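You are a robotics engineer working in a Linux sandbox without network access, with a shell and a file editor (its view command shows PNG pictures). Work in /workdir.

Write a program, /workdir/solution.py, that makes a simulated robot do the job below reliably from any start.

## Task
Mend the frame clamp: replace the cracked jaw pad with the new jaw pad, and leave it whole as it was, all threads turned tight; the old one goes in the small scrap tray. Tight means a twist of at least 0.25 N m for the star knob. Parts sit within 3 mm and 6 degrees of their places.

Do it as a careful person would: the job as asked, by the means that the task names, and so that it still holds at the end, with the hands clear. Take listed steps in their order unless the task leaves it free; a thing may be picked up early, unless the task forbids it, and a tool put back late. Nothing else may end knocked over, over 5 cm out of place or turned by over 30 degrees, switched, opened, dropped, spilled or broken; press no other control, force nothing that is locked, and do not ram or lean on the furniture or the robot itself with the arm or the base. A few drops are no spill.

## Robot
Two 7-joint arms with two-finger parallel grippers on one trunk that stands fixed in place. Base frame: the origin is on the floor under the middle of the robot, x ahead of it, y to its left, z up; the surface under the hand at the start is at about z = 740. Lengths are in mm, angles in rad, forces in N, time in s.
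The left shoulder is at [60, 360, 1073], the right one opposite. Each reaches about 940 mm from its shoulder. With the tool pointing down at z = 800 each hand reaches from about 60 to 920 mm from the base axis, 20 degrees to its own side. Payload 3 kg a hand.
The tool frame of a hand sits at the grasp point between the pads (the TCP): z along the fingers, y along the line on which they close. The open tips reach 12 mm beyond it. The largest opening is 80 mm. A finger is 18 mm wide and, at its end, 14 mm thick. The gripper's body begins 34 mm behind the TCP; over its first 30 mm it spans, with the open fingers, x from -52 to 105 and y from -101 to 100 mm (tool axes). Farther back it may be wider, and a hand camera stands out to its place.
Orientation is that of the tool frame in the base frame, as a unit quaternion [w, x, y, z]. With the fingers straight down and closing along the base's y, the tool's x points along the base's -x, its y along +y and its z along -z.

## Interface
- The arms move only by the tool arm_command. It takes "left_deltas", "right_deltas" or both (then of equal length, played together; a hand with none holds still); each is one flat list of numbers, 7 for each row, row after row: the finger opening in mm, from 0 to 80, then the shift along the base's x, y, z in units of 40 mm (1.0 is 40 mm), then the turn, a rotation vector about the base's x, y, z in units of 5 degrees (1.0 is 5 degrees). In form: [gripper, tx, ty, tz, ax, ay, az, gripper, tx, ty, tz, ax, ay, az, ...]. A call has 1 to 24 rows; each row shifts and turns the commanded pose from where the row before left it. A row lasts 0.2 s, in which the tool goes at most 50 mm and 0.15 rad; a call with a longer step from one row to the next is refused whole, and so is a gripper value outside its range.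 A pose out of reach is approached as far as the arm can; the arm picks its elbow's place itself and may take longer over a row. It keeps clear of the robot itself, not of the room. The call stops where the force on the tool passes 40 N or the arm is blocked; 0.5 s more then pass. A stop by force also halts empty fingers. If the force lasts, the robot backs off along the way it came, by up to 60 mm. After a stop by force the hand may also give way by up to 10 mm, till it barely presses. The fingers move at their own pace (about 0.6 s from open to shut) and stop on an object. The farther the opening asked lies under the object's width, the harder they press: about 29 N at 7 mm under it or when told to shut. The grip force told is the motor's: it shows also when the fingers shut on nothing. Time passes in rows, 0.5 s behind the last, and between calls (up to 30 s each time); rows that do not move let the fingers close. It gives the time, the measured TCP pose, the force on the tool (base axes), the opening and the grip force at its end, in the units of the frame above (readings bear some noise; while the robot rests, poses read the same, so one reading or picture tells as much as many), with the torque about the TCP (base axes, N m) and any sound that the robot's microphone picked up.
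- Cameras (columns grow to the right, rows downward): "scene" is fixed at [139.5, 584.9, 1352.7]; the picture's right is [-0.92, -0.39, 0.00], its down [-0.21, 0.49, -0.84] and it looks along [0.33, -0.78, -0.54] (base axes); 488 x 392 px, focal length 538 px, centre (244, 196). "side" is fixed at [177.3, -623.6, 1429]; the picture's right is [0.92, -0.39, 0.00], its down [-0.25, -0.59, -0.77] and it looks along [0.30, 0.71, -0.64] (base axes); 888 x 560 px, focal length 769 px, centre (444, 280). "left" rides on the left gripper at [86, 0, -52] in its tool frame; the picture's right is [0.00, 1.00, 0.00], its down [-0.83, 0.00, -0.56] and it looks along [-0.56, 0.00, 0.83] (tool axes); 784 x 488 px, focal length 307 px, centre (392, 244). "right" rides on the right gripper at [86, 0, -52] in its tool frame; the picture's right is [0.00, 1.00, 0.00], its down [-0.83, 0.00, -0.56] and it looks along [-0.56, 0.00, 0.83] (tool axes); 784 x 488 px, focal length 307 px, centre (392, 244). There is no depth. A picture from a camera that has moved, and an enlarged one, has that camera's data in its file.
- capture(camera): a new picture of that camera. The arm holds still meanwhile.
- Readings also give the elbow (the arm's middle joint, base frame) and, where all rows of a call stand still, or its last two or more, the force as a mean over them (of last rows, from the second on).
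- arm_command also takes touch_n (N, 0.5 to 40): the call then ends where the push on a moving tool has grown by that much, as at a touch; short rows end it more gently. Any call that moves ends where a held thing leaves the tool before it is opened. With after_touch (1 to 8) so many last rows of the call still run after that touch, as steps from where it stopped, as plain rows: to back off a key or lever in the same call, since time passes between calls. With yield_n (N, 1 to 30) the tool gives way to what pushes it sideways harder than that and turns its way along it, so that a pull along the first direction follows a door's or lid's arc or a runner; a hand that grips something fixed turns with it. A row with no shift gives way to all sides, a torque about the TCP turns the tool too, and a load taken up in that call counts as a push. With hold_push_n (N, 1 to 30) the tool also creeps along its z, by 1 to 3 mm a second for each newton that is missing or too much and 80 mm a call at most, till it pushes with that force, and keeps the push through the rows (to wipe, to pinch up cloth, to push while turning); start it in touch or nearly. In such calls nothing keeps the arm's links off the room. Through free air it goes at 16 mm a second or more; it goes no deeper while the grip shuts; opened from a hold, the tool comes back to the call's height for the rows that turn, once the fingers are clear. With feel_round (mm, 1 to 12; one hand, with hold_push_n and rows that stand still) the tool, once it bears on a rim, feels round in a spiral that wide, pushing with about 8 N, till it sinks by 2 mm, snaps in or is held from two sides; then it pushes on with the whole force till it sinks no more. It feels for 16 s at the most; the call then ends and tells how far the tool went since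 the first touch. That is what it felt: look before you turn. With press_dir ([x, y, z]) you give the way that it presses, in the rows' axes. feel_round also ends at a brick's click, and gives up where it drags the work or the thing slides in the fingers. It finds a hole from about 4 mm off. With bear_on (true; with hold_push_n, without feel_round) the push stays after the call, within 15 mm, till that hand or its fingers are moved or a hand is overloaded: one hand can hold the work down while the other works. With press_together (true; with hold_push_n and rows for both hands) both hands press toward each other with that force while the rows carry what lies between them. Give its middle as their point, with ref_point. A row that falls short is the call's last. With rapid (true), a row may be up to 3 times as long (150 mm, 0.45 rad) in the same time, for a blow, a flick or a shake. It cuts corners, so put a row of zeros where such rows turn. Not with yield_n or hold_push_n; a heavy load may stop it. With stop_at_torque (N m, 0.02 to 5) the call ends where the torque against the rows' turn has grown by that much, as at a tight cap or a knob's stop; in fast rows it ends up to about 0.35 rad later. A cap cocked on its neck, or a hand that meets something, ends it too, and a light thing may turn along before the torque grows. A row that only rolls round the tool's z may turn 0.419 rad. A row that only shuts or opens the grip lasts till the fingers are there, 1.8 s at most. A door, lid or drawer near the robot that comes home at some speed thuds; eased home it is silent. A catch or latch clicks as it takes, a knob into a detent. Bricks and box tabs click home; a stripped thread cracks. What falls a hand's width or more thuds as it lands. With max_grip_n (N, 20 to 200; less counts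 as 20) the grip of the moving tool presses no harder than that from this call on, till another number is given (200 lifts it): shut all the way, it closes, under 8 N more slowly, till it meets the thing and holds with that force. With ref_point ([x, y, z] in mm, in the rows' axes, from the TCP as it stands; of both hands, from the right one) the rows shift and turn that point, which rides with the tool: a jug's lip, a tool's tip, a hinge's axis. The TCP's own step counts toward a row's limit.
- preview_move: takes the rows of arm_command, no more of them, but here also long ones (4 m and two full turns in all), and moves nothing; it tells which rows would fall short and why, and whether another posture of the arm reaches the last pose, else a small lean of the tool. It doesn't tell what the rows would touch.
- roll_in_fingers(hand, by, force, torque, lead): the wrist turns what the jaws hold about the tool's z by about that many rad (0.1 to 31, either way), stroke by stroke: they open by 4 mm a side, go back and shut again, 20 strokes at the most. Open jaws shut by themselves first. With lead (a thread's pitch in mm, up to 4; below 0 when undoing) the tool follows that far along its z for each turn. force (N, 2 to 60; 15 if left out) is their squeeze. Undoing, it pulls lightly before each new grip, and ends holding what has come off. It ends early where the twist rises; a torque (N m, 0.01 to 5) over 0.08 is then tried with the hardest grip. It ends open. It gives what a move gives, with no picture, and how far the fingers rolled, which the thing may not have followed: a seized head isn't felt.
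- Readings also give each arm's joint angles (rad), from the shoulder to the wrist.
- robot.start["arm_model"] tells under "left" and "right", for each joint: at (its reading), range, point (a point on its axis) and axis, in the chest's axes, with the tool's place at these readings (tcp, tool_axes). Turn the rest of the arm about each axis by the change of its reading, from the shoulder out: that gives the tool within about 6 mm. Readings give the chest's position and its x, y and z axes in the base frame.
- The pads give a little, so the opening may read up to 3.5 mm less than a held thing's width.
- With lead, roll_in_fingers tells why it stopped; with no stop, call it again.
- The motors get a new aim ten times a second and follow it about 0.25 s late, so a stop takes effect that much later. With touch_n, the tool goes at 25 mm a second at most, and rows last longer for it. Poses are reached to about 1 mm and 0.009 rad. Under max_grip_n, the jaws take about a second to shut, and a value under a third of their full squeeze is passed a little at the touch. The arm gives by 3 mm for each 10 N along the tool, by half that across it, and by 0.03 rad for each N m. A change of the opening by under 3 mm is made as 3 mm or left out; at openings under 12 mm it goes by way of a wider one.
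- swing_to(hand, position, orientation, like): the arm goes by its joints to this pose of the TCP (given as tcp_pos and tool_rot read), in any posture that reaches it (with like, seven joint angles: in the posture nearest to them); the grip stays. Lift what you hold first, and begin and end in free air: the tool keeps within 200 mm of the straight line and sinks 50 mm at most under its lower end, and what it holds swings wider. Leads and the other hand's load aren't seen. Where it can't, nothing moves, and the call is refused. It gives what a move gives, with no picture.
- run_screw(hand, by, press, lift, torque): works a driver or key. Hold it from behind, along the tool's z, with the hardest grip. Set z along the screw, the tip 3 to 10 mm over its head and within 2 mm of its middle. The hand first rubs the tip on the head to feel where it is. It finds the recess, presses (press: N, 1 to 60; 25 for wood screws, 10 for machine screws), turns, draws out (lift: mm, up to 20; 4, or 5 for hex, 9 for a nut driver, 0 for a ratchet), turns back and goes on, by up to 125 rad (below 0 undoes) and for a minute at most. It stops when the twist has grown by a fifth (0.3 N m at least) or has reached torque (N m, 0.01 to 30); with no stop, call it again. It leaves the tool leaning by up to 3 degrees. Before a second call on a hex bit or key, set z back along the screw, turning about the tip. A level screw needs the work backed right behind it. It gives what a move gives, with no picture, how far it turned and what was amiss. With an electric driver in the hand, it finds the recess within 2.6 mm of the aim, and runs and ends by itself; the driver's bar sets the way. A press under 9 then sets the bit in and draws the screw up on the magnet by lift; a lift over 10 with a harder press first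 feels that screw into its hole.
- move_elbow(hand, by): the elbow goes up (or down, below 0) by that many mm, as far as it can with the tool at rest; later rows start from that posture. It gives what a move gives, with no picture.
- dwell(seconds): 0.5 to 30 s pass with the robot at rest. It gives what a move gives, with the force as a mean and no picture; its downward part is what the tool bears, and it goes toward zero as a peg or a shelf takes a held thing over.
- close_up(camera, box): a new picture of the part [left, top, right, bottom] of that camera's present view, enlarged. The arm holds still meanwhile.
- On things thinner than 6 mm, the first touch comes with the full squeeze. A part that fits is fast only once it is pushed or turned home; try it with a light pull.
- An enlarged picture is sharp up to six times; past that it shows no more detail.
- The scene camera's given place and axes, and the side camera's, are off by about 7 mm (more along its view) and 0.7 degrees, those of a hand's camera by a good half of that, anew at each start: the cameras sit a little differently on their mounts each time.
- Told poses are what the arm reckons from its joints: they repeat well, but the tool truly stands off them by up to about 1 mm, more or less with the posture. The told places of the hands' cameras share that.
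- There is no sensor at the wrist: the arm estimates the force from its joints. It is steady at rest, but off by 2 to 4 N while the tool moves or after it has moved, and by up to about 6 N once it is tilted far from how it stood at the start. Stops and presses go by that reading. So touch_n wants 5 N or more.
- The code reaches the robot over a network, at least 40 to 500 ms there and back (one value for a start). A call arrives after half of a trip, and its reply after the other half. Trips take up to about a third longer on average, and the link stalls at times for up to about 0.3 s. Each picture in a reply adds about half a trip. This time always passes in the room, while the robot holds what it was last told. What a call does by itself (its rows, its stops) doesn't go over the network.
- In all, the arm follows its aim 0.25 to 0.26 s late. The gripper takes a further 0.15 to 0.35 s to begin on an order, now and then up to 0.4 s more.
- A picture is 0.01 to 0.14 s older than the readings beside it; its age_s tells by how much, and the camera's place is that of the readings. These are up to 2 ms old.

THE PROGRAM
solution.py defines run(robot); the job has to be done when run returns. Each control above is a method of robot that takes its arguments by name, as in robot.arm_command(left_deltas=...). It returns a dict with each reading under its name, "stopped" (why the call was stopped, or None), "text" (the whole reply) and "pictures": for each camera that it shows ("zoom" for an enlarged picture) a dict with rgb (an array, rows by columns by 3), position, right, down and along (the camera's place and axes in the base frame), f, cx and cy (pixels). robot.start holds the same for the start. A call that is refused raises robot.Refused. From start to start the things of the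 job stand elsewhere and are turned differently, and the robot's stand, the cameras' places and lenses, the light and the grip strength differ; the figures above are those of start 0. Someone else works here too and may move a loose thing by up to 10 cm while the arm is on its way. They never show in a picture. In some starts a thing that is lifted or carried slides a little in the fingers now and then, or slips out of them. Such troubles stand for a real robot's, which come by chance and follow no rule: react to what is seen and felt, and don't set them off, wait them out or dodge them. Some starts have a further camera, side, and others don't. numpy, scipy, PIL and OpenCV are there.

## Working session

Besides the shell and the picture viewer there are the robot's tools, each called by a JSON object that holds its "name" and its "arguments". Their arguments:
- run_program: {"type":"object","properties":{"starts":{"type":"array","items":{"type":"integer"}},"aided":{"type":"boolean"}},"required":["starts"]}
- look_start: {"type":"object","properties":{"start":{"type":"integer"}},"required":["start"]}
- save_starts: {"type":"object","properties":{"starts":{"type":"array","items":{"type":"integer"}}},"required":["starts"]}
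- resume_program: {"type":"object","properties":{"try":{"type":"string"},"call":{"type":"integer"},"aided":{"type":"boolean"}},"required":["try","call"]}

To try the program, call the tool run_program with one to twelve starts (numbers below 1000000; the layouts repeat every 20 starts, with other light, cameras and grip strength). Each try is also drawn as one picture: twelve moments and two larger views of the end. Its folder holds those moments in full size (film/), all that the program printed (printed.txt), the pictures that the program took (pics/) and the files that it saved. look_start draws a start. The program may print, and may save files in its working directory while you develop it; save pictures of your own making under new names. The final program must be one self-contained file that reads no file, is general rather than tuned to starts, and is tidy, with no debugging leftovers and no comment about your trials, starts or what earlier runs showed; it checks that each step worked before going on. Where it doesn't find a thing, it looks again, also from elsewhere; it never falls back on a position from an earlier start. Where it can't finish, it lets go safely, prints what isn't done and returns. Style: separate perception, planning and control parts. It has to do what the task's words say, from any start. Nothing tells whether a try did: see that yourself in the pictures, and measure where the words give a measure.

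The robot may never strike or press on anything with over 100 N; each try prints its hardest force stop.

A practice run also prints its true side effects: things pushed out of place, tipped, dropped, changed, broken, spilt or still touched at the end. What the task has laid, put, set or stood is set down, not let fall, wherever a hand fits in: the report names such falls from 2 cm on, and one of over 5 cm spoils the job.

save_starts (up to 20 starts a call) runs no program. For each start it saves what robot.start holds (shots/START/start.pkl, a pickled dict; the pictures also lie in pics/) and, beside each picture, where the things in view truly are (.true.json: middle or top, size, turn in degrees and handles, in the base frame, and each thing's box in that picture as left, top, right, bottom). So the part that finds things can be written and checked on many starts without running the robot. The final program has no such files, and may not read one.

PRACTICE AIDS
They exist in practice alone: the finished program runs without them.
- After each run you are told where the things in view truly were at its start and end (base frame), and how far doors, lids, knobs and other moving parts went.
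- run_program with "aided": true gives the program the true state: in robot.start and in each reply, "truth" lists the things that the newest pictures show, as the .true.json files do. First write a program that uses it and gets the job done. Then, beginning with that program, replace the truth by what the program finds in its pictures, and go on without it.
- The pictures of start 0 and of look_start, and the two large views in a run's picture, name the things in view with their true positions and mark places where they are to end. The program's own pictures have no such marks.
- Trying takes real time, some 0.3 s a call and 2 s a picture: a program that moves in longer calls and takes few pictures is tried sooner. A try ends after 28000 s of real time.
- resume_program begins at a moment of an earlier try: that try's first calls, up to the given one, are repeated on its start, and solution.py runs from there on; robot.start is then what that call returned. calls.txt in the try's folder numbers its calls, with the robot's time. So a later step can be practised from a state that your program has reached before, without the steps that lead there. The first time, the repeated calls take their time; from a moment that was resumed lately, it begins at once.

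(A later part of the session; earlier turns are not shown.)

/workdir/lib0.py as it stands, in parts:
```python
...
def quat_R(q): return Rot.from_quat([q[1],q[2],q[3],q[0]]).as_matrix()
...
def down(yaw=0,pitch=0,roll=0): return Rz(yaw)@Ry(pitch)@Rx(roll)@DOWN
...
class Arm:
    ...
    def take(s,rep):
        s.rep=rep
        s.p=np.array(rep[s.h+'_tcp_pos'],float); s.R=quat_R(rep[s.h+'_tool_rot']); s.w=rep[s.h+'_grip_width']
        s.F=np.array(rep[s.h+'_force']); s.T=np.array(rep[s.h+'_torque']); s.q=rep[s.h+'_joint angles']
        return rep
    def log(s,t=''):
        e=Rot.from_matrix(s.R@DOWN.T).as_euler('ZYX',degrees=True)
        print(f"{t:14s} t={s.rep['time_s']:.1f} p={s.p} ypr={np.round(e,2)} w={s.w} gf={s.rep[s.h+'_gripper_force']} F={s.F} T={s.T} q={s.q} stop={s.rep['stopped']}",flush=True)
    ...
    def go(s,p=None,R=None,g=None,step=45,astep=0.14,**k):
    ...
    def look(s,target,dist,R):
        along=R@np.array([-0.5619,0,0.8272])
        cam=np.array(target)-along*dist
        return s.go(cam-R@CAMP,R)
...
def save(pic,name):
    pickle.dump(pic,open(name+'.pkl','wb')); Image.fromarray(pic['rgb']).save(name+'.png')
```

{"name": "run_program", "arguments": {"starts": [0], "aided": true}}

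```text
start 0: the program ran to its end; ended at 22 s after 16 calls; force stops 0; side effects: none; picture: runs/002_start0/film.png
truly, at the start (base frame, mm): new jaw pad middle [386.0, 81.0, 764.0], turned -54.0 degrees; clamp upper jaw middle [490.0, -17.0, 810.0], turned -90.0 degrees; thrust washer middle [490.0, -31.0, 822.0], turned -90.0 degrees; star knob middle [489.0, -31.0, 839.0], turned -90.0 degrees; cracked jaw pad middle [490.0, 20.0, 784.0], turned -90.0 degrees; clamp scrap top [520.0, -235.0, 753.0], turned -90.0 degrees; small scrap tray middle [520.0, -235.0, 763.0], turned -90.0 degrees; clamp lower jaw middle [490.0, -53.0, 792.0], turned -90.0 degrees; frame clamp kit board middle [445.0, -30.0, 751.0], turned -90.0 degrees; frame clamp leaflet middle [777.0, -75.0, 873.0], turned -92.0 degrees; green crew t-shirt middle [644.0, 509.0, 797.0], its own corners (two of the hem, then the upper outer ends) [[553.0, 545.0, 746.0], [592.0, 515.0, 745.0], [537.0, 420.0, 754.0], [555.0, 480.0, 745.0]], the middle of its top edge [682.0, 504.0, 841.0], 11% lying open; folded green t-shirt middle [674.0, -544.0, 769.0], turned -89.0 degrees; folded green t-shirt middle [691.0, -539.0, 749.0], turned -91.0 degrees; shirt basket middle [640.0, 510.0, 762.0], turned 90.0 degrees
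truly, at the end (base frame, mm): new jaw pad middle [386.0, 81.0, 764.0], turned -54.0 degrees; clamp upper jaw middle [490.0, -17.0, 810.0], turned -90.0 degrees; thrust washer middle [490.0, -31.0, 822.0], turned -90.0 degrees; star knob middle [489.0, -31.0, 839.0], turned -90.0 degrees; cracked jaw pad middle [490.0, 20.0, 784.0], turned -90.0 degrees; clamp scrap top [520.0, -235.0, 753.0], turned -90.0 degrees; frame clamp leaflet middle [777.0, -75.0, 873.0], turned -92.0 degrees; clamp lower jaw middle [490.0, -53.0, 792.0], turned -90.0 degrees; frame clamp kit board middle [445.0, -30.0, 751.0], turned -90.0 degrees; small scrap tray middle [520.0, -235.0, 763.0], turned -90.0 degrees; folded green t-shirt middle [674.0, -544.0, 769.0], turned -89.0 degrees; folded green t-shirt middle [691.0, -539.0, 749.0], turned -91.0 degrees

chest axes: [[1.0, -0.0001, -0.0002], [0.0001, 1.0, -0.0002], [0.0002, 0.0002, 1.0]]
[] ['stopped', 'text', 'time_s', 'left_tcp_pos', 'left_tool_rot', 'left_force', 'left_torque', 'left_grip_width', 'left_gripper_force', 'left_joint angles', 'left_elbow', 'right_tcp_pos', 'right_tool_rot', 'right_force', 'right_torque', 'right_grip_width', 'right_gripper_force', 'right_joint angles', 'right_elbow', "right joints allow a turn about the tool's z of", 'chest position', 'chest axes', 'truth', 'pictures']
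a              t=4.2 p=[ 450.5    1.7 1037.6] ypr=[0. 0. 0.] w=79.9 gf=0.1 F=[-1.5 -0.7 -1.2] T=[ 0.1  -0.21  0.04] q=[0.375, -0.017, 0.367, 2.18, 0.009, 0.979, 0.737] stop=None
b              t=6.7 p=[469.2 -31.1 905.7] ypr=[0. 0. 0.] w=79.9 gf=0.0 F=[-2.4 -1.   0.3] T=[ 0.15 -0.23  0.15] q=[0.421, 0.302, 0.346, 2.155, -0.154, 0.707, 0.869] stop=None
['zoom']
{'position': array([382.1, -31.2, 957.2]), 'right': array([ 4.e-04,  1.e+00, -1.e-03]), 'down': array([8.276e-01, 3.000e-04, 5.613e-01]), 'along': array([ 0.5613, -0.001 , -0.8276]), 'f': 680.7, 'cx': 392.0, 'cy': 244.0, 'age_s': 0.1, 'rgb': (488, 784, 3)}
c              t=9.5 p=[520.7 -30.2 941.2] ypr=[-0.29 29.66 -0.19] w=79.9 gf=0.1 F=[-2.9 -0.5  1.4] T=[-0.06 -0.17  0.07] q=[0.298, 0.593, 0.386, 1.587, 0.103, 1.415, 0.625] stop=None
['zoom']
{'position': array([ 470.9,  -29.5, 1028.4]), 'right': array([ 0.0033,  1.    , -0.0028]), 'down': array([ 0.9969, -0.0031,  0.0789]), 'along': array([ 0.0789, -0.0031, -0.9969]), 'f': 680.7, 'cx': 392.0, 'cy': 244.0, 'age_s': 0.085, 'rgb': (488, 784, 3)}
d              t=16.7 p=[412.5 -10.2 874. ] ypr=[ -0.09 -35.17  -0.09] w=79.9 gf=0.0 F=[-2.  -1.3 -2.3] T=[ 0.24 -0.53  0.1 ] q=[2.091, 0.553, -1.203, 2.562, -0.447, 0.016, 1.48] stop=None
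['zoom']
{'position': array([311.9,  -9.8, 866.4]), 'right': array([ 3.4e-03,  1.0e+00, -4.0e-04]), 'down': array([ 3.523e-01, -8.000e-04,  9.359e-01]), 'along': array([ 0.9359, -0.0034, -0.3523]), 'f': 748.8, 'cx': 392.0, 'cy': 244.0, 'age_s': 0.101, 'rgb': (488, 784, 3)}
e              t=21.2 p=[ 587.3  -74.9 1038.4] ypr=[  0.45 -25.07  -0.45] w=79.9 gf=0.1 F=[-1.9 -1.2 -1.1] T=[ 0.23 -0.35  0.13] q=[1.44, 0.396, -0.773, 1.88, -0.031, 0.641, 0.78] stop=None
['zoom']
{'position': array([ 486.3,  -75.5, 1048.1]), 'right': array([-0.0044,  1.    , -0.0081]), 'down': array([0.5091, 0.0092, 0.8606]), 'along': array([ 8.607e-01, -4.000e-04, -5.092e-01]), 'f': 468.0, 'cx': 392.0, 'cy': 244.0, 'age_s': 0.108, 'rgb': (488, 784, 3)}
```

```bash
cd /workdir; ls -R runs/002_start0 | head -70; head -c 5000 runs/002_start0/printed.txt | tail -c 2600; cat runs/002_start0/calls.txt | cut -c1-200
```

```text
runs/002_start0:
calls.txt
film
film.png
leaf.pkl
leaf.png
leaf_z.pkl
leaf_z.png
low.pkl
low.png
low_z.pkl
low_z.png
obl.pkl
obl.png
obl_z.pkl
obl_z.png
pics
printed.txt
solution.py
top.pkl
top.png
top_z.pkl
top_z.png

runs/002_start0/film:
00_0s.png
01_0s.png
02_7s.png
03_7s.png
04_7s.png
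05_13s.png
06_13s.png
07_20s.png
08_20s.png
09_20s.png
10_22s.png
11_22s.png

runs/002_start0/pics:
000_left.json
000_left.png
000_right.json
000_right.png
000_scene.json
000_scene.png
000_side.json
000_side.png
005_left.json
005_left.png
006_zoom.json
006_zoom.png
008_left.json
008_left.png
009_zoom.json
009_zoom.png
013_left.json
013_left.png
014_zoom.json
014_zoom.png
018_left.json
018_left.png
019_zoom.json
019_zoom.png
eft_tcp_pos: [496.0, 218.2, 1037.0]
left_tool_rot: [0.0, 0.0, 1.0, 0.0]
left_force: [-0.3, 0.4, -0.9]
left_torque: [-0.11, -0.05, 0.11]
left_grip_width: 79.9
left_gripper_force: 0.1
left_joint angles: [0.201, -0.227, 0.11, 2.414, 0.031, 0.955, 0.291]
left_elbow: [67.0, 349.1, 1399.1]
right_tcp_pos: [450.0, -450.0, 1083.9]
right_tool_rot: [0.001, -0.001, 1.0, 0.001]
right_force: [-0.5, -0.1, -1.1]
right_torque: [0.18, 0.07, 0.04]
right_grip_width: 79.9
right_gripper_force: 0.1
right_joint angles: [-0.08, -0.468, -0.134, 2.508, -0.066, 1.098, -0.173]
right_elbow: [-10.1, -365.0, 1392.0]
right joints allow a turn about the tool's z of: [3.142, -4.363]
chest position: [-0.0, 0.4, 1073.0]
chest axes: [[1.0, -0.0001, -0.0002], [0.0001, 1.0, -0.0002], [0.0002, 0.0002, 1.0]]
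[] ['stopped', 'text', 'time_s', 'left_tcp_pos', 'left_tool_rot', 'left_force', 'left_torque', 'left_grip_width', 'left_gripper_force', 'left_joint angles', 'left_elbow', 'right_tcp_pos', 'right_tool_rot', 'right_force', 'right_torque', 'right_grip_width', 'right_gripper_force', 'right_joint angles', 'right_elbow', "right joints allow a turn about the tool's z of", 'chest position', 'chest axes', 'truth', 'pictures']
a              t=4.2 p=[ 450.5    1.7 1037.6] ypr=[0. 0. 0.] w=79.9 gf=0.1 F=[-1.5 -0.7 -1.2] T=[ 0.1  -0.21  0.04] q=[0.375, -0.017, 0.367, 2.18, 0.009, 0.979, 0.737] stop=None
b              t=6.7 p=[469.2 -31.1 905.7] ypr=[0. 0. 0.] w=79.9 gf=0.0 F=[-2.4 -1.   0.3] T=[ 0.15 -0.23  0.15] q=[0.421, 0.302, 0.346, 2.155, -0.154, 0.707, 0.869] stop=None
['zoom']
{'position': array([382.1, -31.2, 957.2]), 'right': array([ 4.e-04,  1.e+00, -1.e-03]), 'down': array([8.276e-01, 3.000e-04, 5.613e-01]), 'along': array([ 0.5613, -0.001 , -0.8276]), 'f': 680.7, 'cx': 392.0, 'cy': 244.0, 'age_s': 0.1, 'rgb': (488, 784, 3)}
c              t=9.5 p=[520.7 -30.2 941.2] ypr=[-0.29 29.66 -0.19] w=79.9 gf=0.1 F=[-2.9 -0.5  1.4] T=[-0.06 -0.17  0.07] q=[0.298, 0.593, 0.386, 1.587, 0.103, 1.415, 0.625] stop=None
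['zoom']
{'position': array([ 470.9,  -29.5, 1028.4]), 'right': array([ 0.0033,  1.    , -0.0028]), 'down': array([ 0.9969, -0.0031,  0.0789]), 'along': array([ 0.0789, -0.0031, -0.9969]), 'f': 680.7, 'cx': 392.0, 'cy': 244.0, 'age_s': 0.085, 'rgb': (488, 784, 3)}
d              t=16.7 p=[412.5 -10.2 874. ] ypr=[ -0.09 -35.17  -0.09] w=79.9 gf=0.0 F=[-2.  -1.3 -2.3] T=[ 0.24 -0.53  0.1 ] q=[2.091, 0.553, -1.203, 2.562, -0.447, 0.016, 1.48] stop=None
['zoom']
{'position': array([311.9,  -9.8, 866.4]), 'right': array([ 3.4e-03,  1.0e+00, -4.0e-04]), 'down': array([ 3.523e-01, -8.000e-04,  9.31 1.7 s arm_command
2 4.2 s arm_command
3 6.7 s arm_command
4 7.0 s capture
5 7.6 s close_up
6 9.5 s arm_command
7 9.8 s capture
8 10.6 s close_up
9 13.3 s arm_command
10 16.7 s arm_command
11 16.9 s capture
12 17.5 s close_up
13 19.6 s arm_command
14 21.2 s arm_command
15 21.5 s capture
16 22.1 s close_up
```

```bash
cd /workdir; cat > mm.py <<'E'
import sys,numpy as np,cv2
# mm.py out cols scale files...
out,cols,sc=sys.argv[1],int(sys.argv[2]),float(sys.argv[3])
ims=[cv2.imread(f) for f in sys.argv[4:]]
h,w=ims[0].shape[:2]; h=int(h*sc); w=int(w*sc)
ims=[cv2.resize(i,(w,h),interpolation=cv2.INTER_AREA if sc<1 else cv2.INTER_CUBIC) for i in ims]
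for i,f in zip(ims,sys.argv[4:]): cv2.putText(i,'/'.join(f.split('/')[-3:])[-40:],(3,14),0,0.45,(0,255,255),1)
while len(ims)%cols: ims.append(np.zeros_like(ims[0]))
cv2.imwrite(out,np.vstack([np.hstack(ims[i:i+cols]) for i in range(0,len(ims),cols)]))
E
R=runs/002_start0; python3 mm.py v/a.png 2 1 $R/obl_z.png $R/top_z.png $R/low_z.png $R/leaf_z.png
```

```text
(no output)
```

View /workdir/v/a.png

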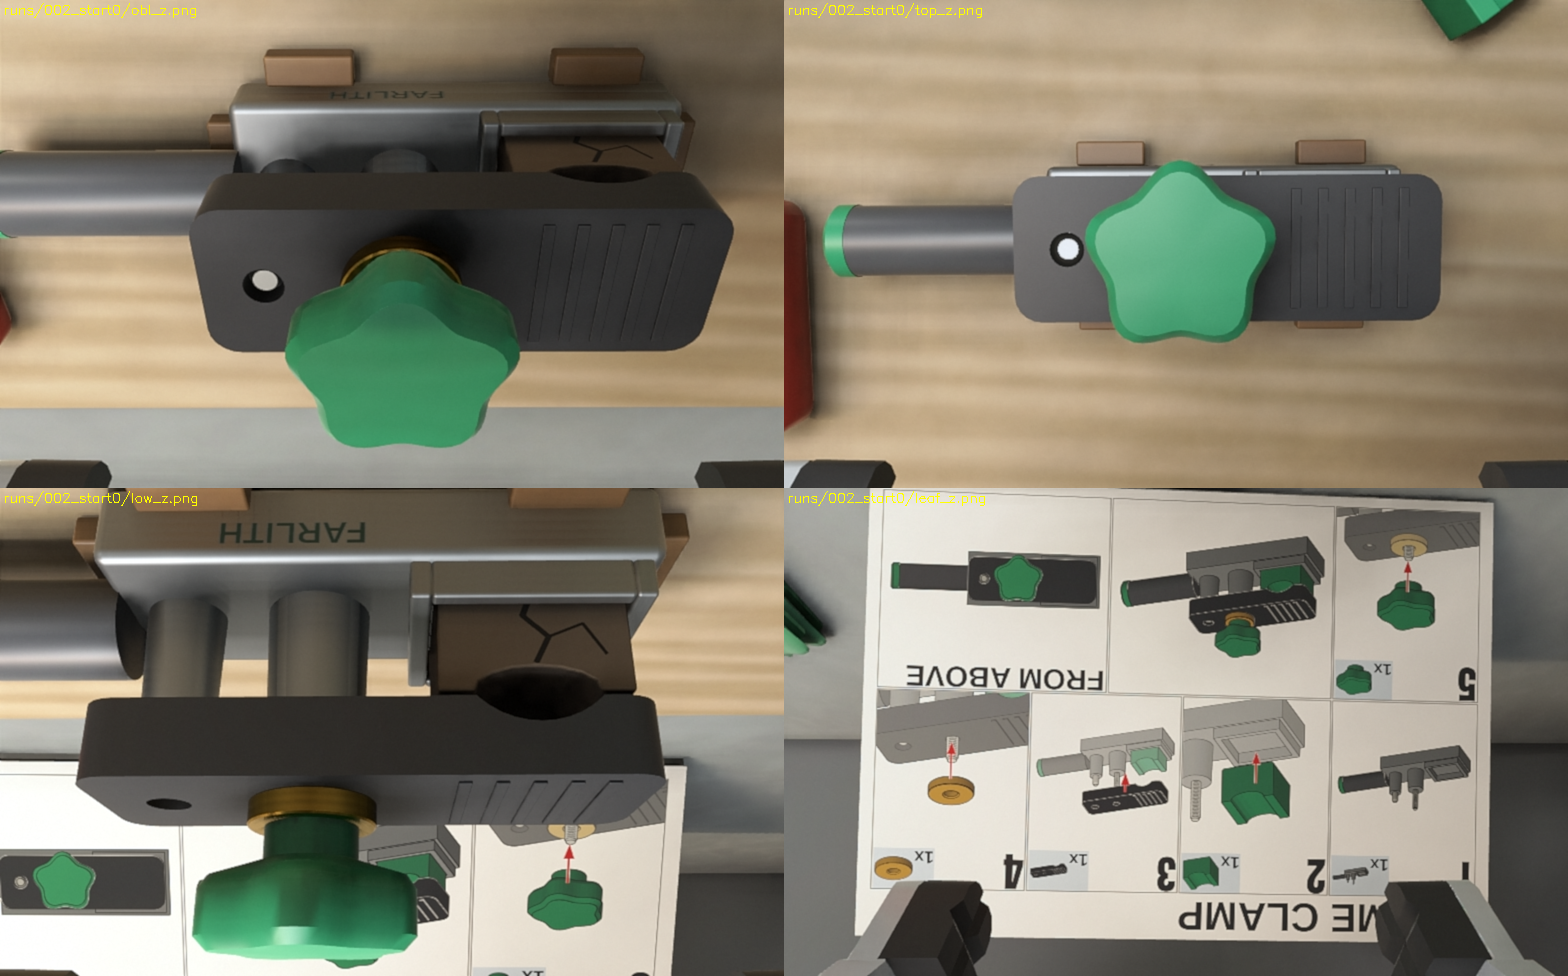

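```bash
cd /workdir; cat > e2.py <<'E'
def tr(rep,*names):
    for t in rep.get('truth',[]) or []:
        if any(n in t['name'] for n in names): print('   T',t['name'],t.get('centre'),t.get('yaw'),t.get('tilt'),t.get('foot_top_z'), {k:v for k,v in t.items() if k not in('name','centre','yaw','tilt','foot_top_z','box','size')})
def extra(rep):
    print('   |'.join(l for l in rep['text'].split('\n') if not l.startswith(('left_','right_','chest','time_s'))))
def run(robot):
    L=Arm(robot,'left'); R=Arm(robot,'right')
    R.go([450,-450,1084])
    def shot(n,box=None):
        rep=robot.close_up(camera='left',box=box); z=rep['pictures']['zoom']; save(z,n+'_z'); return rep
    L.go([450,0,1037])
    L.look([365,-110,755],170,down(0,0)); L.log('b'); shot('boss',[327,204,457,284])
    L.go([400,100,950])
    L.look([370,90,760],180,down(0,0)); L.log('b'); shot('pad',[262,164,522,324])
    L.go([490,-31,900],down(0),g=64); L.go(); L.log('above')
    L.go([490,-31,843],down(0),g=64,step=20); L.log('at')
    rep=L.take(robot.roll_in_fingers(hand='left',by=-6.28,force=30,torque=1.0,lead=-1.5)); L.log('roll'); extra(rep)
    tr(robot.capture(camera='side'),'knob','washer','jaw')
    rep=L.take(robot.roll_in_fingers(hand='left',by=-12.56,force=30,torque=1.0,lead=-1.5)); L.log('roll'); extra(rep)
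    tr(robot.capture(camera='side'),'knob','washer','jaw')
    rep=L.take(robot.roll_in_fingers(hand='left',by=-20,force=30,torque=1.0,lead=-1.5)); L.log('roll'); extra(rep)
    tr(robot.capture(camera='side'),'knob','washer','jaw')
E
cat lib0.py e2.py > solution.py
```

```text
(no output)
```

{"name": "run_program", "arguments": {"starts": [0], "aided": true}}

```text
start 0: the program ran to its end; ended at 180 s after 16 calls; force stops 0; side effects: none; picture: runs/003_start0/film.png
truly, at the start (base frame, mm): new jaw pad middle [386.0, 81.0, 764.0], turned -54.0 degrees; clamp upper jaw middle [490.0, -17.0, 810.0], turned -90.0 degrees; thrust washer middle [490.0, -31.0, 822.0], turned -90.0 degrees; star knob middle [489.0, -31.0, 839.0], turned -90.0 degrees; cracked jaw pad middle [490.0, 20.0, 784.0], turned -90.0 degrees; clamp scrap top [520.0, -235.0, 753.0], turned -90.0 degrees; small scrap tray middle [520.0, -235.0, 763.0], turned -90.0 degrees; clamp lower jaw middle [490.0, -53.0, 792.0], turned -90.0 degrees; frame clamp kit board middle [445.0, -30.0, 751.0], turned -90.0 degrees; frame clamp leaflet middle [777.0, -75.0, 873.0], turned -92.0 degrees; green crew t-shirt middle [644.0, 509.0, 797.0], its own corners (two of the hem, then the upper outer ends) [[553.0, 545.0, 746.0], [592.0, 515.0, 745.0], [537.0, 420.0, 754.0], [555.0, 480.0, 745.0]], the middle of its top edge [682.0, 504.0, 841.0], 11% lying open; folded green t-shirt middle [674.0, -544.0, 769.0], turned -89.0 degrees; folded green t-shirt middle [691.0, -539.0, 749.0], turned -91.0 degrees; shirt basket middle [640.0, 510.0, 762.0], turned 90.0 degrees
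truly, at the end (base frame, mm): new jaw pad middle [386.0, 81.0, 764.0], turned -54.0 degrees; clamp upper jaw middle [492.0, -16.0, 810.0], turned -92.0 degrees; thrust washer middle [490.0, -31.0, 822.0], turned -91.0 degrees; star knob middle [490.0, -32.0, 845.0], turned 1.0 degrees; cracked jaw pad middle [490.0, 20.0, 784.0], turned -90.0 degrees; clamp scrap top [520.0, -235.0, 753.0], turned -90.0 degrees; clamp lower jaw middle [490.0, -52.0, 792.0], turned -90.0 degrees; frame clamp kit board middle [445.0, -30.0, 751.0], turned -90.0 degrees; small scrap tray middle [520.0, -235.0, 763.0], turned -90.0 degrees; frame clamp leaflet middle [777.0, -75.0, 873.0], turned -92.0 degrees; folded green t-shirt middle [674.0, -544.0, 769.0], turned -89.0 degrees; folded green t-shirt middle [691.0, -539.0, 749.0], turned -91.0 degrees
.04 -0.07  0.05] q=[0.618, 0.419, 0.379, 2.194, -0.279, 0.572, 1.203] stop=None
b              t=11.1 p=[354.5  90.4 857.1] ypr=[0. 0. 0.] w=79.9 gf=0.0 F=[-0.6 -1.4  0. ] T=[ 0.12 -0.1   0.02] q=[0.344, 0.019, 0.393, 2.731, -0.023, 0.393, 0.757] stop=None
above          t=14.6 p=[490.8 -30.4 899.9] ypr=[0.   0.11 0.23] w=63.9 gf=0.1 F=[-1.4 -1.  -1. ] T=[ 0.09 -0.29 -0.02] q=[0.4, 0.354, 0.344, 2.096, -0.182, 0.723, 0.86] stop=None
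at             t=16.0 p=[489.4 -31.1 843.3] ypr=[0.   0.11 0.23] w=63.9 gf=0.0 F=[-1.8 -1.5 -1.4] T=[ 0.13 -0.21  0.08] q=[0.431, 0.468, 0.304, 2.096, -0.241, 0.614, 0.902] stop=None
roll           t=50.5 p=[490.5 -29.9 844.8] ypr=[0.23 0.34 0.34] w=72.8 gf=0.0 F=[-0.7 -0.7 -0.4] T=[ 0.12 -0.07  0.04] q=[0.812, 0.445, -0.075, 2.098, 0.054, 0.611, 0.702] stop=None
fingers rolled: -6.283   |strokes: 4
   T new jaw pad [386.0, 81.0, 764.0] -54.0 0 [749.0, 779.0] {}
   T clamp upper jaw [490.0, -17.0, 810.0] -90.0 0 [801.0, 819.0] {}
   T thrust washer [490.0, -31.0, 822.0] -90.0 0 [819.0, 825.0] {}
   T star knob [489.0, -30.0, 840.0] -90.0 0 [826.0, 854.0] {}
   T cracked jaw pad [490.0, 20.0, 784.0] -90.0 0 [769.0, 799.0] {}
   T clamp lower jaw [490.0, -52.0, 792.0] -90.0 0 [749.0, 835.0] {}
roll           t=114.8 p=[490.7 -30.  847.9] ypr=[-0.01  0.92 -0.69] w=73.4 gf=0.0 F=[-1.9 -0.4  0.6] T=[ 0.04 -0.15  0.09] q=[0.812, 0.436, -0.077, 2.103, 0.091, 0.607, 0.667] stop=None
fingers rolled: -12.566   |strokes: 6
   T new jaw pad [386.0, 81.0, 764.0] -54.0 0 [749.0, 779.0] {}
   T clamp upper jaw [490.0, -17.0, 810.0] -90.0 0 [801.0, 819.0] {}
   T thrust washer [491.0, -31.0, 822.0] -90.0 0 [819.0, 825.0] {}
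   T star knob [489.0, -31.0, 843.0] -90.0 0 [829.0, 857.0] {}
   T cracked jaw pad [490.0, 20.0, 784.0] -90.0 0 [769.0, 799.0] {}
   T clamp lower jaw [490.0, -53.0, 792.0] -89.0 0 [749.0, 835.0] {}
roll           t=179.1 p=[491.9 -30.1 851.2] ypr=[9.114e+01 7.300e-01 9.000e-02] w=73.8 gf=0.1 F=[-2.  -0.3 -0.8] T=[ 0.05 -0.25 -0.02] q=[1.171, 0.473, -0.436, 2.098, 0.349, 0.632, 2.086] stop=None
fingers rolled: -14.137   |strokes: 6
   T new jaw pad [386.0, 81.0, 764.0] -54.0 0 [749.0, 779.0] {}
   T clamp upper jaw [492.0, -16.0, 810.0] -92.0 0 [801.0, 819.0] {}
   T thrust washer [490.0, -31.0, 822.0] -91.0 0 [819.0, 825.0] {}
   T star knob [490.0, -32.0, 845.0] 1.0 0 [831.0, 859.0] {}
   T cracked jaw pad [490.0, 20.0, 784.0] -90.0 0 [769.0, 799.0] {}
   T clamp lower jaw [490.0, -52.0, 792.0] -90.0 0 [749.0, 835.0] {}
```

```bash
cd /workdir; R=runs/003_start0; ls $R/pics; python3 mm.py v/a.png 2 1 $R/boss_z.png $R/pad_z.png; cat $R/calls.txt
```

```text
000_left.json
000_left.png
000_right.json
000_right.png
000_scene.json
000_scene.png
000_side.json
000_side.png
005_zoom.json
005_zoom.png
008_zoom.json
008_zoom.png
015_side.json
015_side.png
018_side.json
018_side.png
021_side.json
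021_side.png
1 1.7 s arm_command
2 4.2 s arm_command
3 7.1 s arm_command
4 7.4 s close_up
5 9.7 s arm_command
6 11.1 s arm_command
7 11.4 s close_up
8 13.7 s arm_command
9 14.6 s arm_command
10 16.0 s arm_command
11 50.5 s roll_in_fingers
12 50.7 s capture
13 114.8 s roll_in_fingers
14 115.0 s capture
15 179.1 s roll_in_fingers
16 179.4 s capture
```

View /workdir/v/a.png

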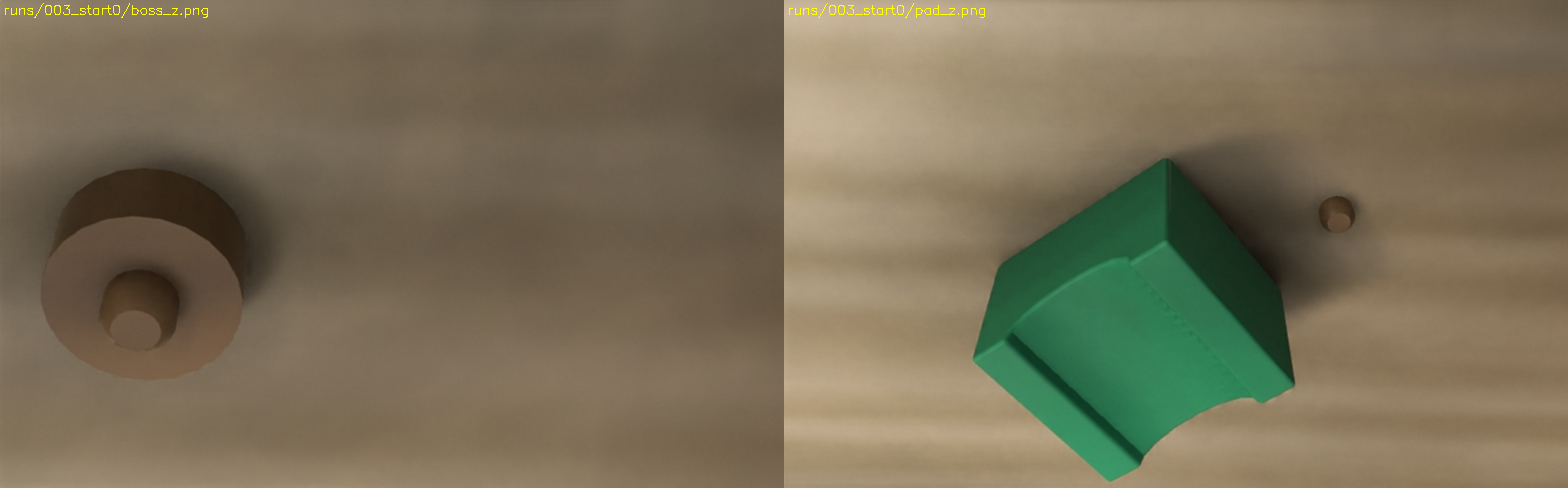

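View /workdir/runs/003_start0/film.png

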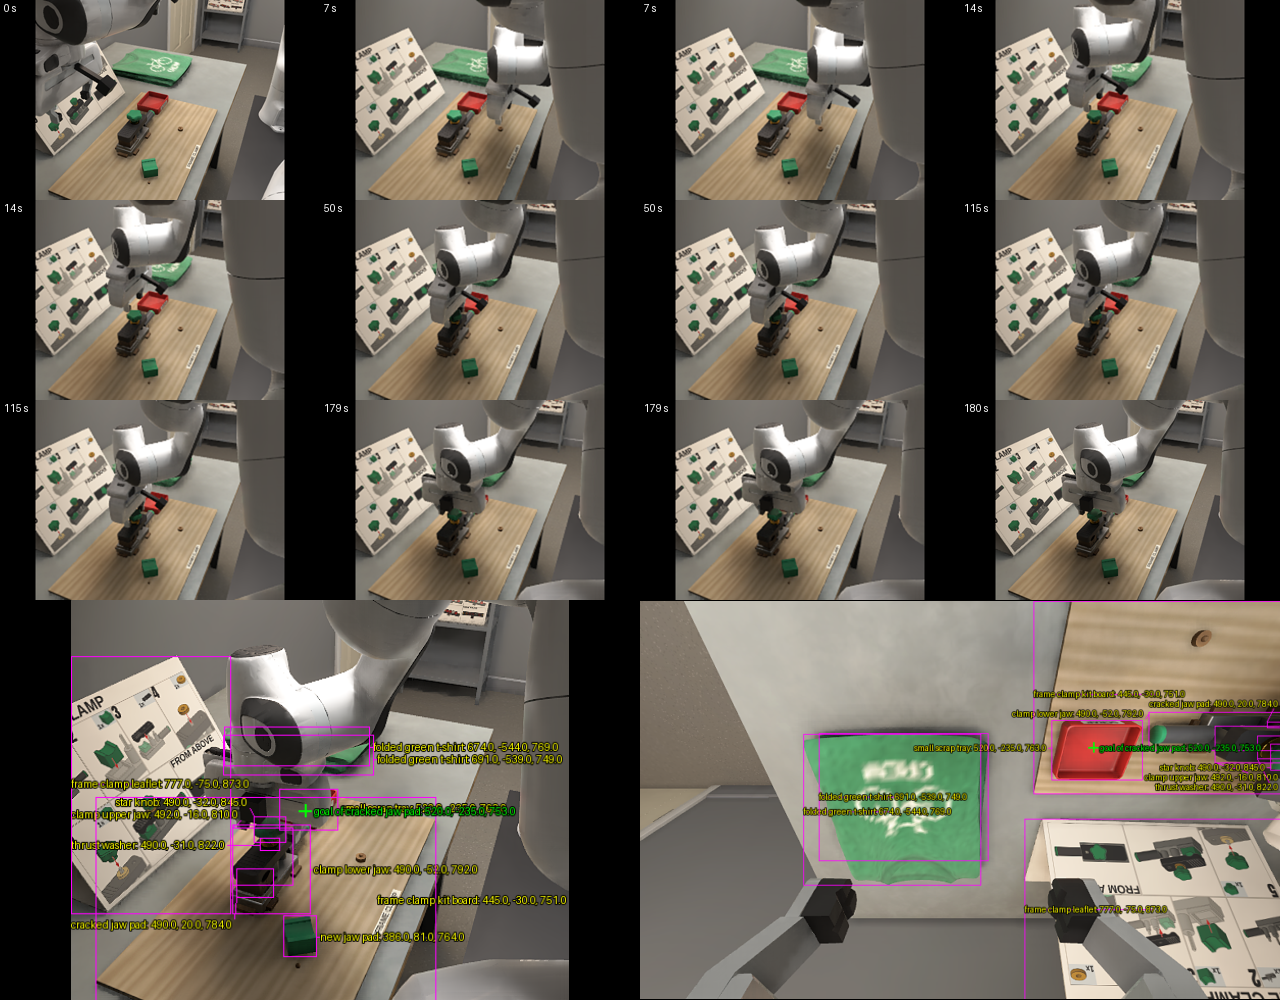

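```bash
cd /workdir; cat > dbg0.py <<'E'
def tr(rep,*names):
    for t in rep.get('truth',[]) or []:
        if any(n in t['name'] for n in names): print('   T',t['name'],t.get('centre'),t.get('yaw'),t.get('tilt'),t.get('foot_top_z'), {k:v for k,v in t.items() if k not in('name','centre','yaw','tilt','foot_top_z','box','size')})
def extra(rep):
    print('   |'.join(l for l in rep['text'].split('\n') if not l.startswith(('left_','right_','chest','time_s'))))
E
cat > e3.py <<'E'
def run(robot):
    L=Arm(robot,'left'); R=Arm(robot,'right')
    def shot(n,box=None,cam='left'):
        rep=robot.close_up(camera=cam,box=box); z=rep['pictures']['zoom']; save(z,n+'_z'); return rep
    L.go([490,-31,849.5],down(0),g=66,astep=0.14); L.log('at')
    for i in range(3):
        rep=L.take(robot.roll_in_fingers(hand='left',by=-12.56,force=30,torque=1.0,lead=-1.25)); L.log('roll'); extra(rep)
        tr(robot.capture(camera='side'),'knob','washer','jaw')
        if L.w<55: break
    L.g=0
    L.go(L.p+[0,0,50]); L.log('lift')
    shot('held',[242,250,542,488])
    tr(robot.capture(camera='side'),'knob','washer','jaw')
    L.go([420,250,950],down(0)); L.log('away')
    R.go([450,-100,1000]); 
    R.look([490,-31,820],150,down(0,0)); shot('stud',[262,164,522,324],'right')
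    R.look([490,-31,820],170,down(0,30)); shot('studtop',[262,164,522,324],'right')
E
cat lib0.py dbg0.py e3.py > solution.py
```

```text
(no output)
```

{"name": "resume_program", "arguments": {"try": "003_start0", "call": 16, "aided": true}}

```text
start 0: the program ran to its end; ended at 231 s after 12 calls; force stops 0; side effects: clamp knob is still touched; picture: runs/004_start0/film.png
truly, at the start (base frame, mm): new jaw pad middle [386.0, 81.0, 764.0], turned -54.0 degrees; clamp upper jaw middle [490.0, -17.0, 810.0], turned -90.0 degrees; thrust washer middle [490.0, -31.0, 822.0], turned -90.0 degrees; star knob middle [489.0, -31.0, 839.0], turned -90.0 degrees; cracked jaw pad middle [490.0, 20.0, 784.0], turned -90.0 degrees; clamp scrap top [520.0, -235.0, 753.0], turned -90.0 degrees; small scrap tray middle [520.0, -235.0, 763.0], turned -90.0 degrees; clamp lower jaw middle [490.0, -53.0, 792.0], turned -90.0 degrees; frame clamp kit board middle [445.0, -30.0, 751.0], turned -90.0 degrees; frame clamp leaflet middle [777.0, -75.0, 873.0], turned -92.0 degrees; green crew t-shirt middle [644.0, 509.0, 797.0], its own corners (two of the hem, then the upper outer ends) [[553.0, 545.0, 746.0], [592.0, 515.0, 745.0], [537.0, 420.0, 754.0], [555.0, 480.0, 745.0]], the middle of its top edge [682.0, 504.0, 841.0], 11% lying open; folded green t-shirt middle [674.0, -544.0, 769.0], turned -89.0 degrees; folded green t-shirt middle [691.0, -539.0, 749.0], turned -91.0 degrees; shirt basket middle [640.0, 510.0, 762.0], turned 90.0 degrees
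truly, at the end (base frame, mm): new jaw pad middle [386.0, 81.0, 764.0], turned -54.0 degrees; clamp upper jaw middle [491.0, -16.0, 810.0], turned -92.0 degrees; thrust washer middle [490.0, -31.0, 822.0], turned -91.0 degrees; star knob middle [419.0, 250.0, 946.0], turned 0.0 degrees; cracked jaw pad middle [490.0, 20.0, 784.0], turned -90.0 degrees; clamp scrap top [520.0, -235.0, 753.0], turned -90.0 degrees; clamp lower jaw middle [490.0, -52.0, 792.0], turned -90.0 degrees; frame clamp kit board middle [445.0, -30.0, 751.0], turned -90.0 degrees; small scrap tray middle [520.0, -235.0, 763.0], turned -90.0 degrees; frame clamp leaflet middle [777.0, -75.0, 873.0], turned -92.0 degrees; green crew t-shirt middle [644.0, 509.0, 797.0], its own corners (two of the hem, then the upper outer ends) [[553.0, 545.0, 746.0], [592.0, 515.0, 745.0], [537.0, 420.0, 754.0], [555.0, 480.0, 745.0]], the middle of its top edge [682.0, 504.0, 841.0], 11% lying open; shirt basket middle [640.0, 510.0, 762.0], turned 90.0 degrees
at             t=182.7 p=[489.2 -31.5 850.2] ypr=[-0.46  0.    0.11] w=65.6 gf=0.1 F=[-1.3 -0.3 -0.3] T=[ 0.04 -0.18  0.07] q=[0.911, 0.436, -0.169, 2.105, 0.122, 0.611, 0.648] stop=None
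roll           t=216.4 p=[491.7 -30.4 856.2] ypr=[89.84  0.32 -0.32] w=45.9 gf=28.3 F=[-0.9 -0.7 -1.4] T=[ 0.19 -0.14  0.02] q=[1.258, 0.482, -0.522, 2.094, 0.391, 0.651, 2.039] stop=it has come off its thread and is still held
fingers rolled: -7.854   |strokes: 4   |stopped: it has come off its thread and is still held
   T new jaw pad [386.0, 81.0, 764.0] -54.0 0 [749.0, 779.0] {}
   T clamp upper jaw [491.0, -16.0, 810.0] -92.0 0 [801.0, 819.0] {}
   T thrust washer [490.0, -31.0, 822.0] -91.0 0 [819.0, 825.0] {}
   T star knob [491.0, -31.0, 852.0] 90.0 1 [838.0, 866.0] {}
   T cracked jaw pad [490.0, 20.0, 784.0] -90.0 0 [769.0, 799.0] {}
   T clamp lower jaw [490.0, -52.0, 792.0] -90.0 0 [749.0, 835.0] {}
lift           t=218.0 p=[492.1 -29.6 906.3] ypr=[89.84  0.32 -0.32] w=45.9 gf=28.9 F=[-1.4 -1.4  1.2] T=[ 0.18 -0.19 -0.03] q=[1.386, 0.403, -0.67, 2.093, 0.365, 0.752, 2.056] stop=None
   T new jaw pad [386.0, 81.0, 764.0] -54.0 0 [749.0, 779.0] {}
   T clamp upper jaw [491.0, -16.0, 810.0] -92.0 0 [801.0, 819.0] {}
   T thrust washer [490.0, -31.0, 822.0] -91.0 0 [819.0, 825.0] {}
   T star knob [491.0, -30.0, 902.0] 90.0 1 [888.0, 917.0] {}
   T cracked jaw pad [490.0, 20.0, 784.0] -90.0 0 [769.0, 799.0] {}
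   T clamp lower jaw [490.0, -52.0, 792.0] -90.0 0 [749.0, 835.0] {}
away           t=222.2 p=[419.3 249.4 949.4] ypr=[-0.11  0.    0.23] w=45.9 gf=28.9 F=[-1.  -1.4 -1. ] T=[ 0.07 -0.13  0.05] q=[1.091, -0.457, -0.852, 2.744, -0.499, 0.777, 0.663] stop=None
```

```bash
cd /workdir; R=runs/004_start0; python3 mm.py v/a.png 2 1 $R/held_z.png $R/stud_z.png $R/studtop_z.png
```

```text
(no output)
```

View /workdir/v/a.png

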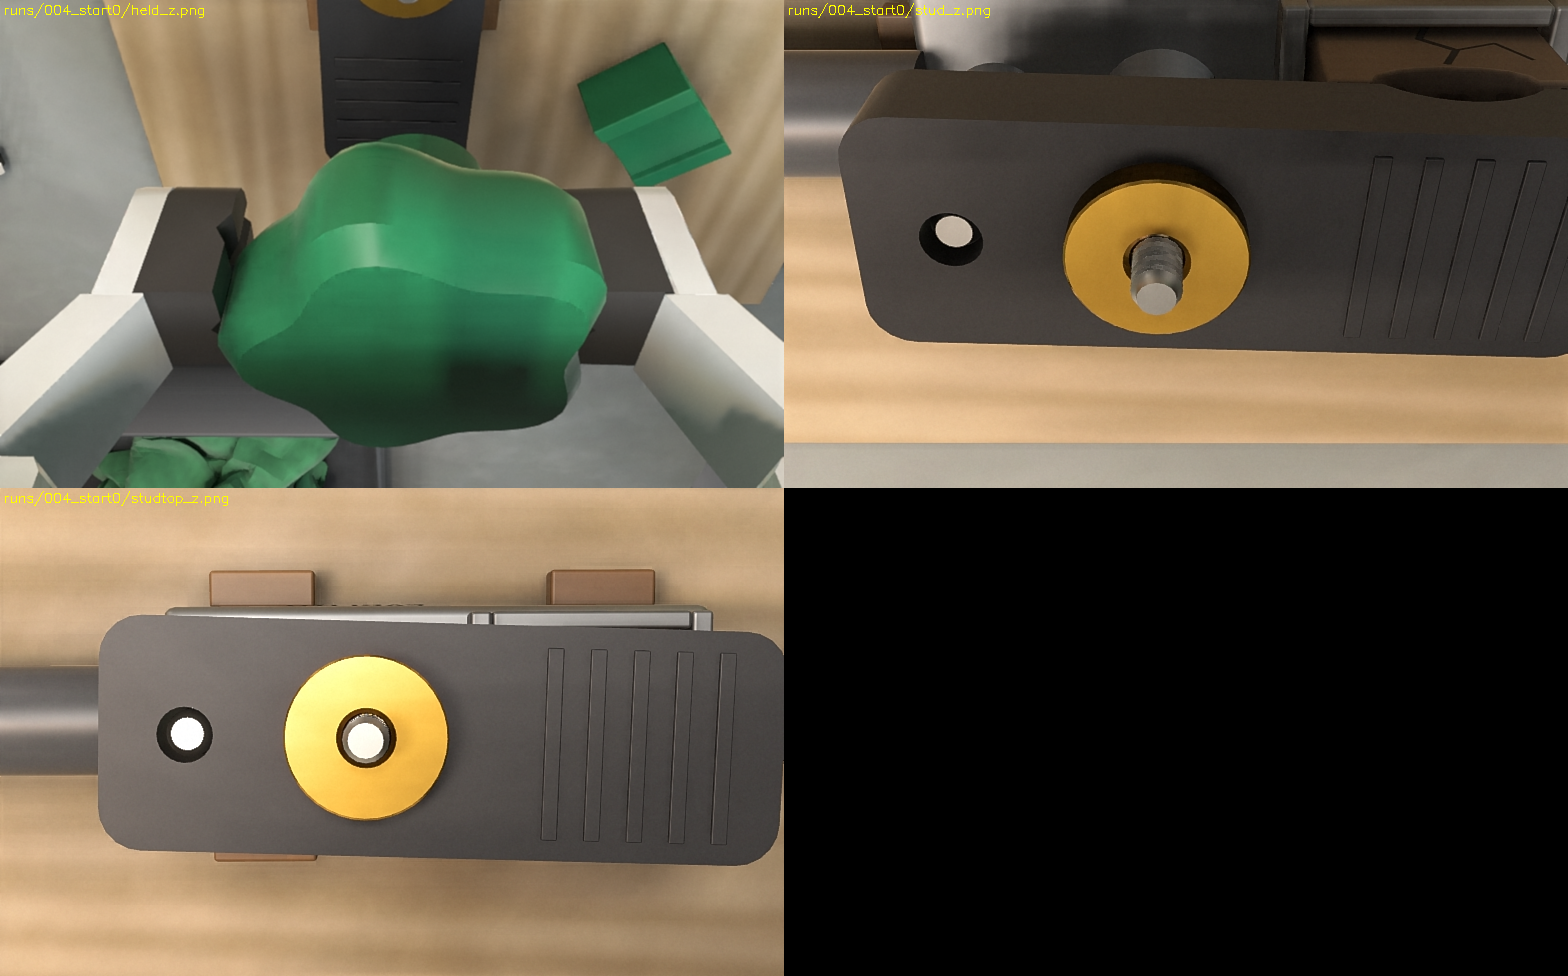

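```bash
cd /workdir; tail -4 runs/004_start0/calls.txt; cat > e4.py <<'E'
def run(robot):
    L=Arm(robot,'left'); R=Arm(robot,'right'); L.g=0
    def shot(n,A,box=(262,164,522,324)):
        rep=robot.close_up(camera=A.h,box=list(box)) if box else robot.capture(camera=A.h)
        z=dict(rep['pictures']['zoom' if box else A.h]); z['tcp']=np.array(rep[A.h+'_tcp_pos']); z['R']=quat_R(rep[A.h+'_tool_rot']); z['w']=rep[A.h+'_grip_width']; z['truth']=rep.get('truth'); z['hand']=A.h
        save(z,n); return rep
    R.go([480,-150,1000],down(0))
    # look at the left hand and the knob's underside
    L.go([480,200,1020],down(0)); 
    R.go([480,-120,1000],down(90)); R.go([480,-100,1030],down(90,-40)); R.log('obs')
    shot('hand_side',R,(192,120,592,368))
    L.go([480,200,1020],down(-90)); shot('hand_back',R,(192,120,592,368))
    L.go([480,200,1020],down(0)); L.go([480,120,980],down(0,0,-65)); L.log('tilt'); shot('under',R,(262,164,522,324))
    L.go([450,200,1000],down(0))
    R.go([450,-400,1050],down(0))
    # knob down on the board
    L.go([400,180,900],down(0)); L.go([400,180,780]); L.go([400,180,760],step=4,touch_n=6); L.log('knob down')
    L.go(g=70); L.go([400,180,880]); 
    L.look([400,180,765],150,down(0)); rep=shot('knob_a',L); tr(rep,'knob')
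    L.go([450,50,900]); L.go([490,-31,880],down(90),g=45); L.go()
    L.go([490,-31,840]); L.go([490,-31,825],step=3,touch_n=6); L.log('touch jaw')
    L.go(L.p+[0,0,1.2]); L.go(g=0); L.log('washer'); shot('washer_held0',L,(242,288,542,474))
    L.go(L.p+[0,0,30]); L.log('washer up'); rep=shot('washer_held',L,(242,288,542,474)); tr(rep,'washer','jaw')
    L.go([370,-30,860],down(60)); L.go([370,-30,770]); L.go([370,-30,755],step=3,touch_n=6); L.log('washer down'); L.go(L.p+[0,0,1],g=45); L.go([370,-30,880])
    L.look([370,-30,752],150,down(0)); rep=shot('washer_a',L); tr(rep,'washer')
    L.go([490,-17,900],down(88),g=62); L.go()
    L.go([491,-16,812],step=20); L.log('at jaw'); L.go(g=0); L.log('jaw'); shot('jaw_held0',L,None)
    L.go(L.p+[0,0,45],step=5); L.log('jaw up'); rep=shot('jaw_held',L,None); tr(rep,'jaw')
    L.go([500,170,860],down(88)); L.go([500,170,775]); L.go([500,170,750],step=3,touch_n=6); L.log('jaw down'); L.go(g=62); L.go([500,170,900])
    L.go([450,170,900],down(0))
    L.look([500,170,760],170,down(0)); rep=shot('jaw_a',L); tr(rep,'jaw')
    L.look([490,-10,790],180,down(0)); shot('low_a',L)
    L.look([490,-10,790],200,down(0,30)); shot('low_b',L)
    L.go([480,0,920],down(0))
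    L.look([490,-10,790],180,down(90)); shot('low_c',L)
    L.go([480,0,920],down(0))
    L.look([490,-10,790],180,down(-90)); rep=shot('low_d',L); tr(rep,'jaw')
    L.go([490,20,900],down(-90),g=60); L.go()
E
cat lib0.py dbg0.py e4.py > solution.py
```

```text
25 227.1 s arm_command
26 227.4 s close_up
27 230.2 s arm_command
28 230.5 s close_up
```

```bash
cd /workdir; sed -i 's/L.go(\[370,-30,860\],down(60))/L.go([370,-30,870],down(0))/' e4.py; cat lib0.py dbg0.py e4.py > solution.py
```

```text
(no output)
```

{"name": "resume_program", "arguments": {"try": "004_start0", "call": 28, "aided": true}}

```text
start 0: the program crashed; ended at 239 s after 5 calls; force stops 0; side effects: clamp knob is still touched; picture: runs/005_start0/film.png
truly, at the start (base frame, mm): new jaw pad middle [386.0, 81.0, 764.0], turned -54.0 degrees; clamp upper jaw middle [490.0, -17.0, 810.0], turned -90.0 degrees; thrust washer middle [490.0, -31.0, 822.0], turned -90.0 degrees; star knob middle [489.0, -31.0, 839.0], turned -90.0 degrees; cracked jaw pad middle [490.0, 20.0, 784.0], turned -90.0 degrees; clamp scrap top [520.0, -235.0, 753.0], turned -90.0 degrees; small scrap tray middle [520.0, -235.0, 763.0], turned -90.0 degrees; clamp lower jaw middle [490.0, -53.0, 792.0], turned -90.0 degrees; frame clamp kit board middle [445.0, -30.0, 751.0], turned -90.0 degrees; frame clamp leaflet middle [777.0, -75.0, 873.0], turned -92.0 degrees; green crew t-shirt middle [644.0, 509.0, 797.0], its own corners (two of the hem, then the upper outer ends) [[553.0, 545.0, 746.0], [592.0, 515.0, 745.0], [537.0, 420.0, 754.0], [555.0, 480.0, 745.0]], the middle of its top edge [682.0, 504.0, 841.0], 11% lying open; folded green t-shirt middle [674.0, -544.0, 769.0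], turned -89.0 degrees; folded green t-shirt middle [691.0, -539.0, 749.0], turned -91.0 degrees; shirt basket middle [640.0, 510.0, 762.0], turned 90.0 degrees
truly, at the end (base frame, mm): new jaw pad middle [386.0, 81.0, 764.0], turned -54.0 degrees; clamp upper jaw middle [491.0, -16.0, 810.0], turned -92.0 degrees; thrust washer middle [490.0, -31.0, 822.0], turned -91.0 degrees; star knob middle [480.0, 200.0, 1017.0], turned 0.0 degrees; cracked jaw pad middle [490.0, 20.0, 784.0], turned -90.0 degrees; clamp scrap top [520.0, -235.0, 753.0], turned -90.0 degrees; clamp lower jaw middle [490.0, -52.0, 792.0], turned -90.0 degrees; frame clamp kit board middle [445.0, -30.0, 751.0], turned -90.0 degrees; small scrap tray middle [520.0, -235.0, 763.0], turned -90.0 degrees; frame clamp leaflet middle [777.0, -75.0, 873.0], turned -92.0 degrees; green crew t-shirt middle [644.0, 509.0, 797.0], its own corners (two of the hem, then the upper outer ends) [[553.0, 545.0, 746.0], [592.0, 515.0, 745.0], [537.0, 420.0, 754.0], [555.0, 480.0, 745.0]], the middle of its top edge [682.0, 504.0, 841.0], 11% lying open; shirt basket middle [640.0, 510.0, 762.0], turned 90.0 degrees
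obs            t=238.9 p=[ 480.1 -100.4 1029.9] ypr=[ 89.75 -40.2   -0.25] w=79.9 gf=0.1 F=[-0.2  1.1 -0.5] T=[-0.2   0.18  0.  ] q=[0.305, -0.185, 0.103, 2.482, 1.0, 0.801, -1.868] stop=None
Traceback (most recent call last):
  File "solution.py", line 63, in run
    shot('hand_side',R,(192,120,592,368))
    ~~~~^^^^^^^^^^^^^^^^^^^^^^^^^^^^^^^^^
  File "solution.py", line 57, in shot
    z=dict(rep['pictures']['zoom' if box else A.h]); z['tcp']=np.array(rep[A.h+'_tcp_pos']); z['R']=quat_R(rep[A.h+'_tool_rot']); z['w']=rep[A.h+'_grip_width']; z['truth']=rep.get('truth'); z['hand']=A.h
                                                                       ~~~^^^^^^^^^^^^^^^^
KeyError: 'right_tcp_pos'
```

```bash
cd /workdir; python3 - <<'E'
s=open('e4.py').read()
s=s.replace("z['tcp']=np.array(rep[A.h+'_tcp_pos']); z['R']=quat_R(rep[A.h+'_tool_rot']); z['w']=rep[A.h+'_grip_width']","z['tcp']=A.p; z['R']=A.R; z['w']=A.w; print(n,list(rep))")
open('e4.py','w').write(s)
E
cat lib0.py dbg0.py e4.py > solution.py
```

```text
(no output)
```

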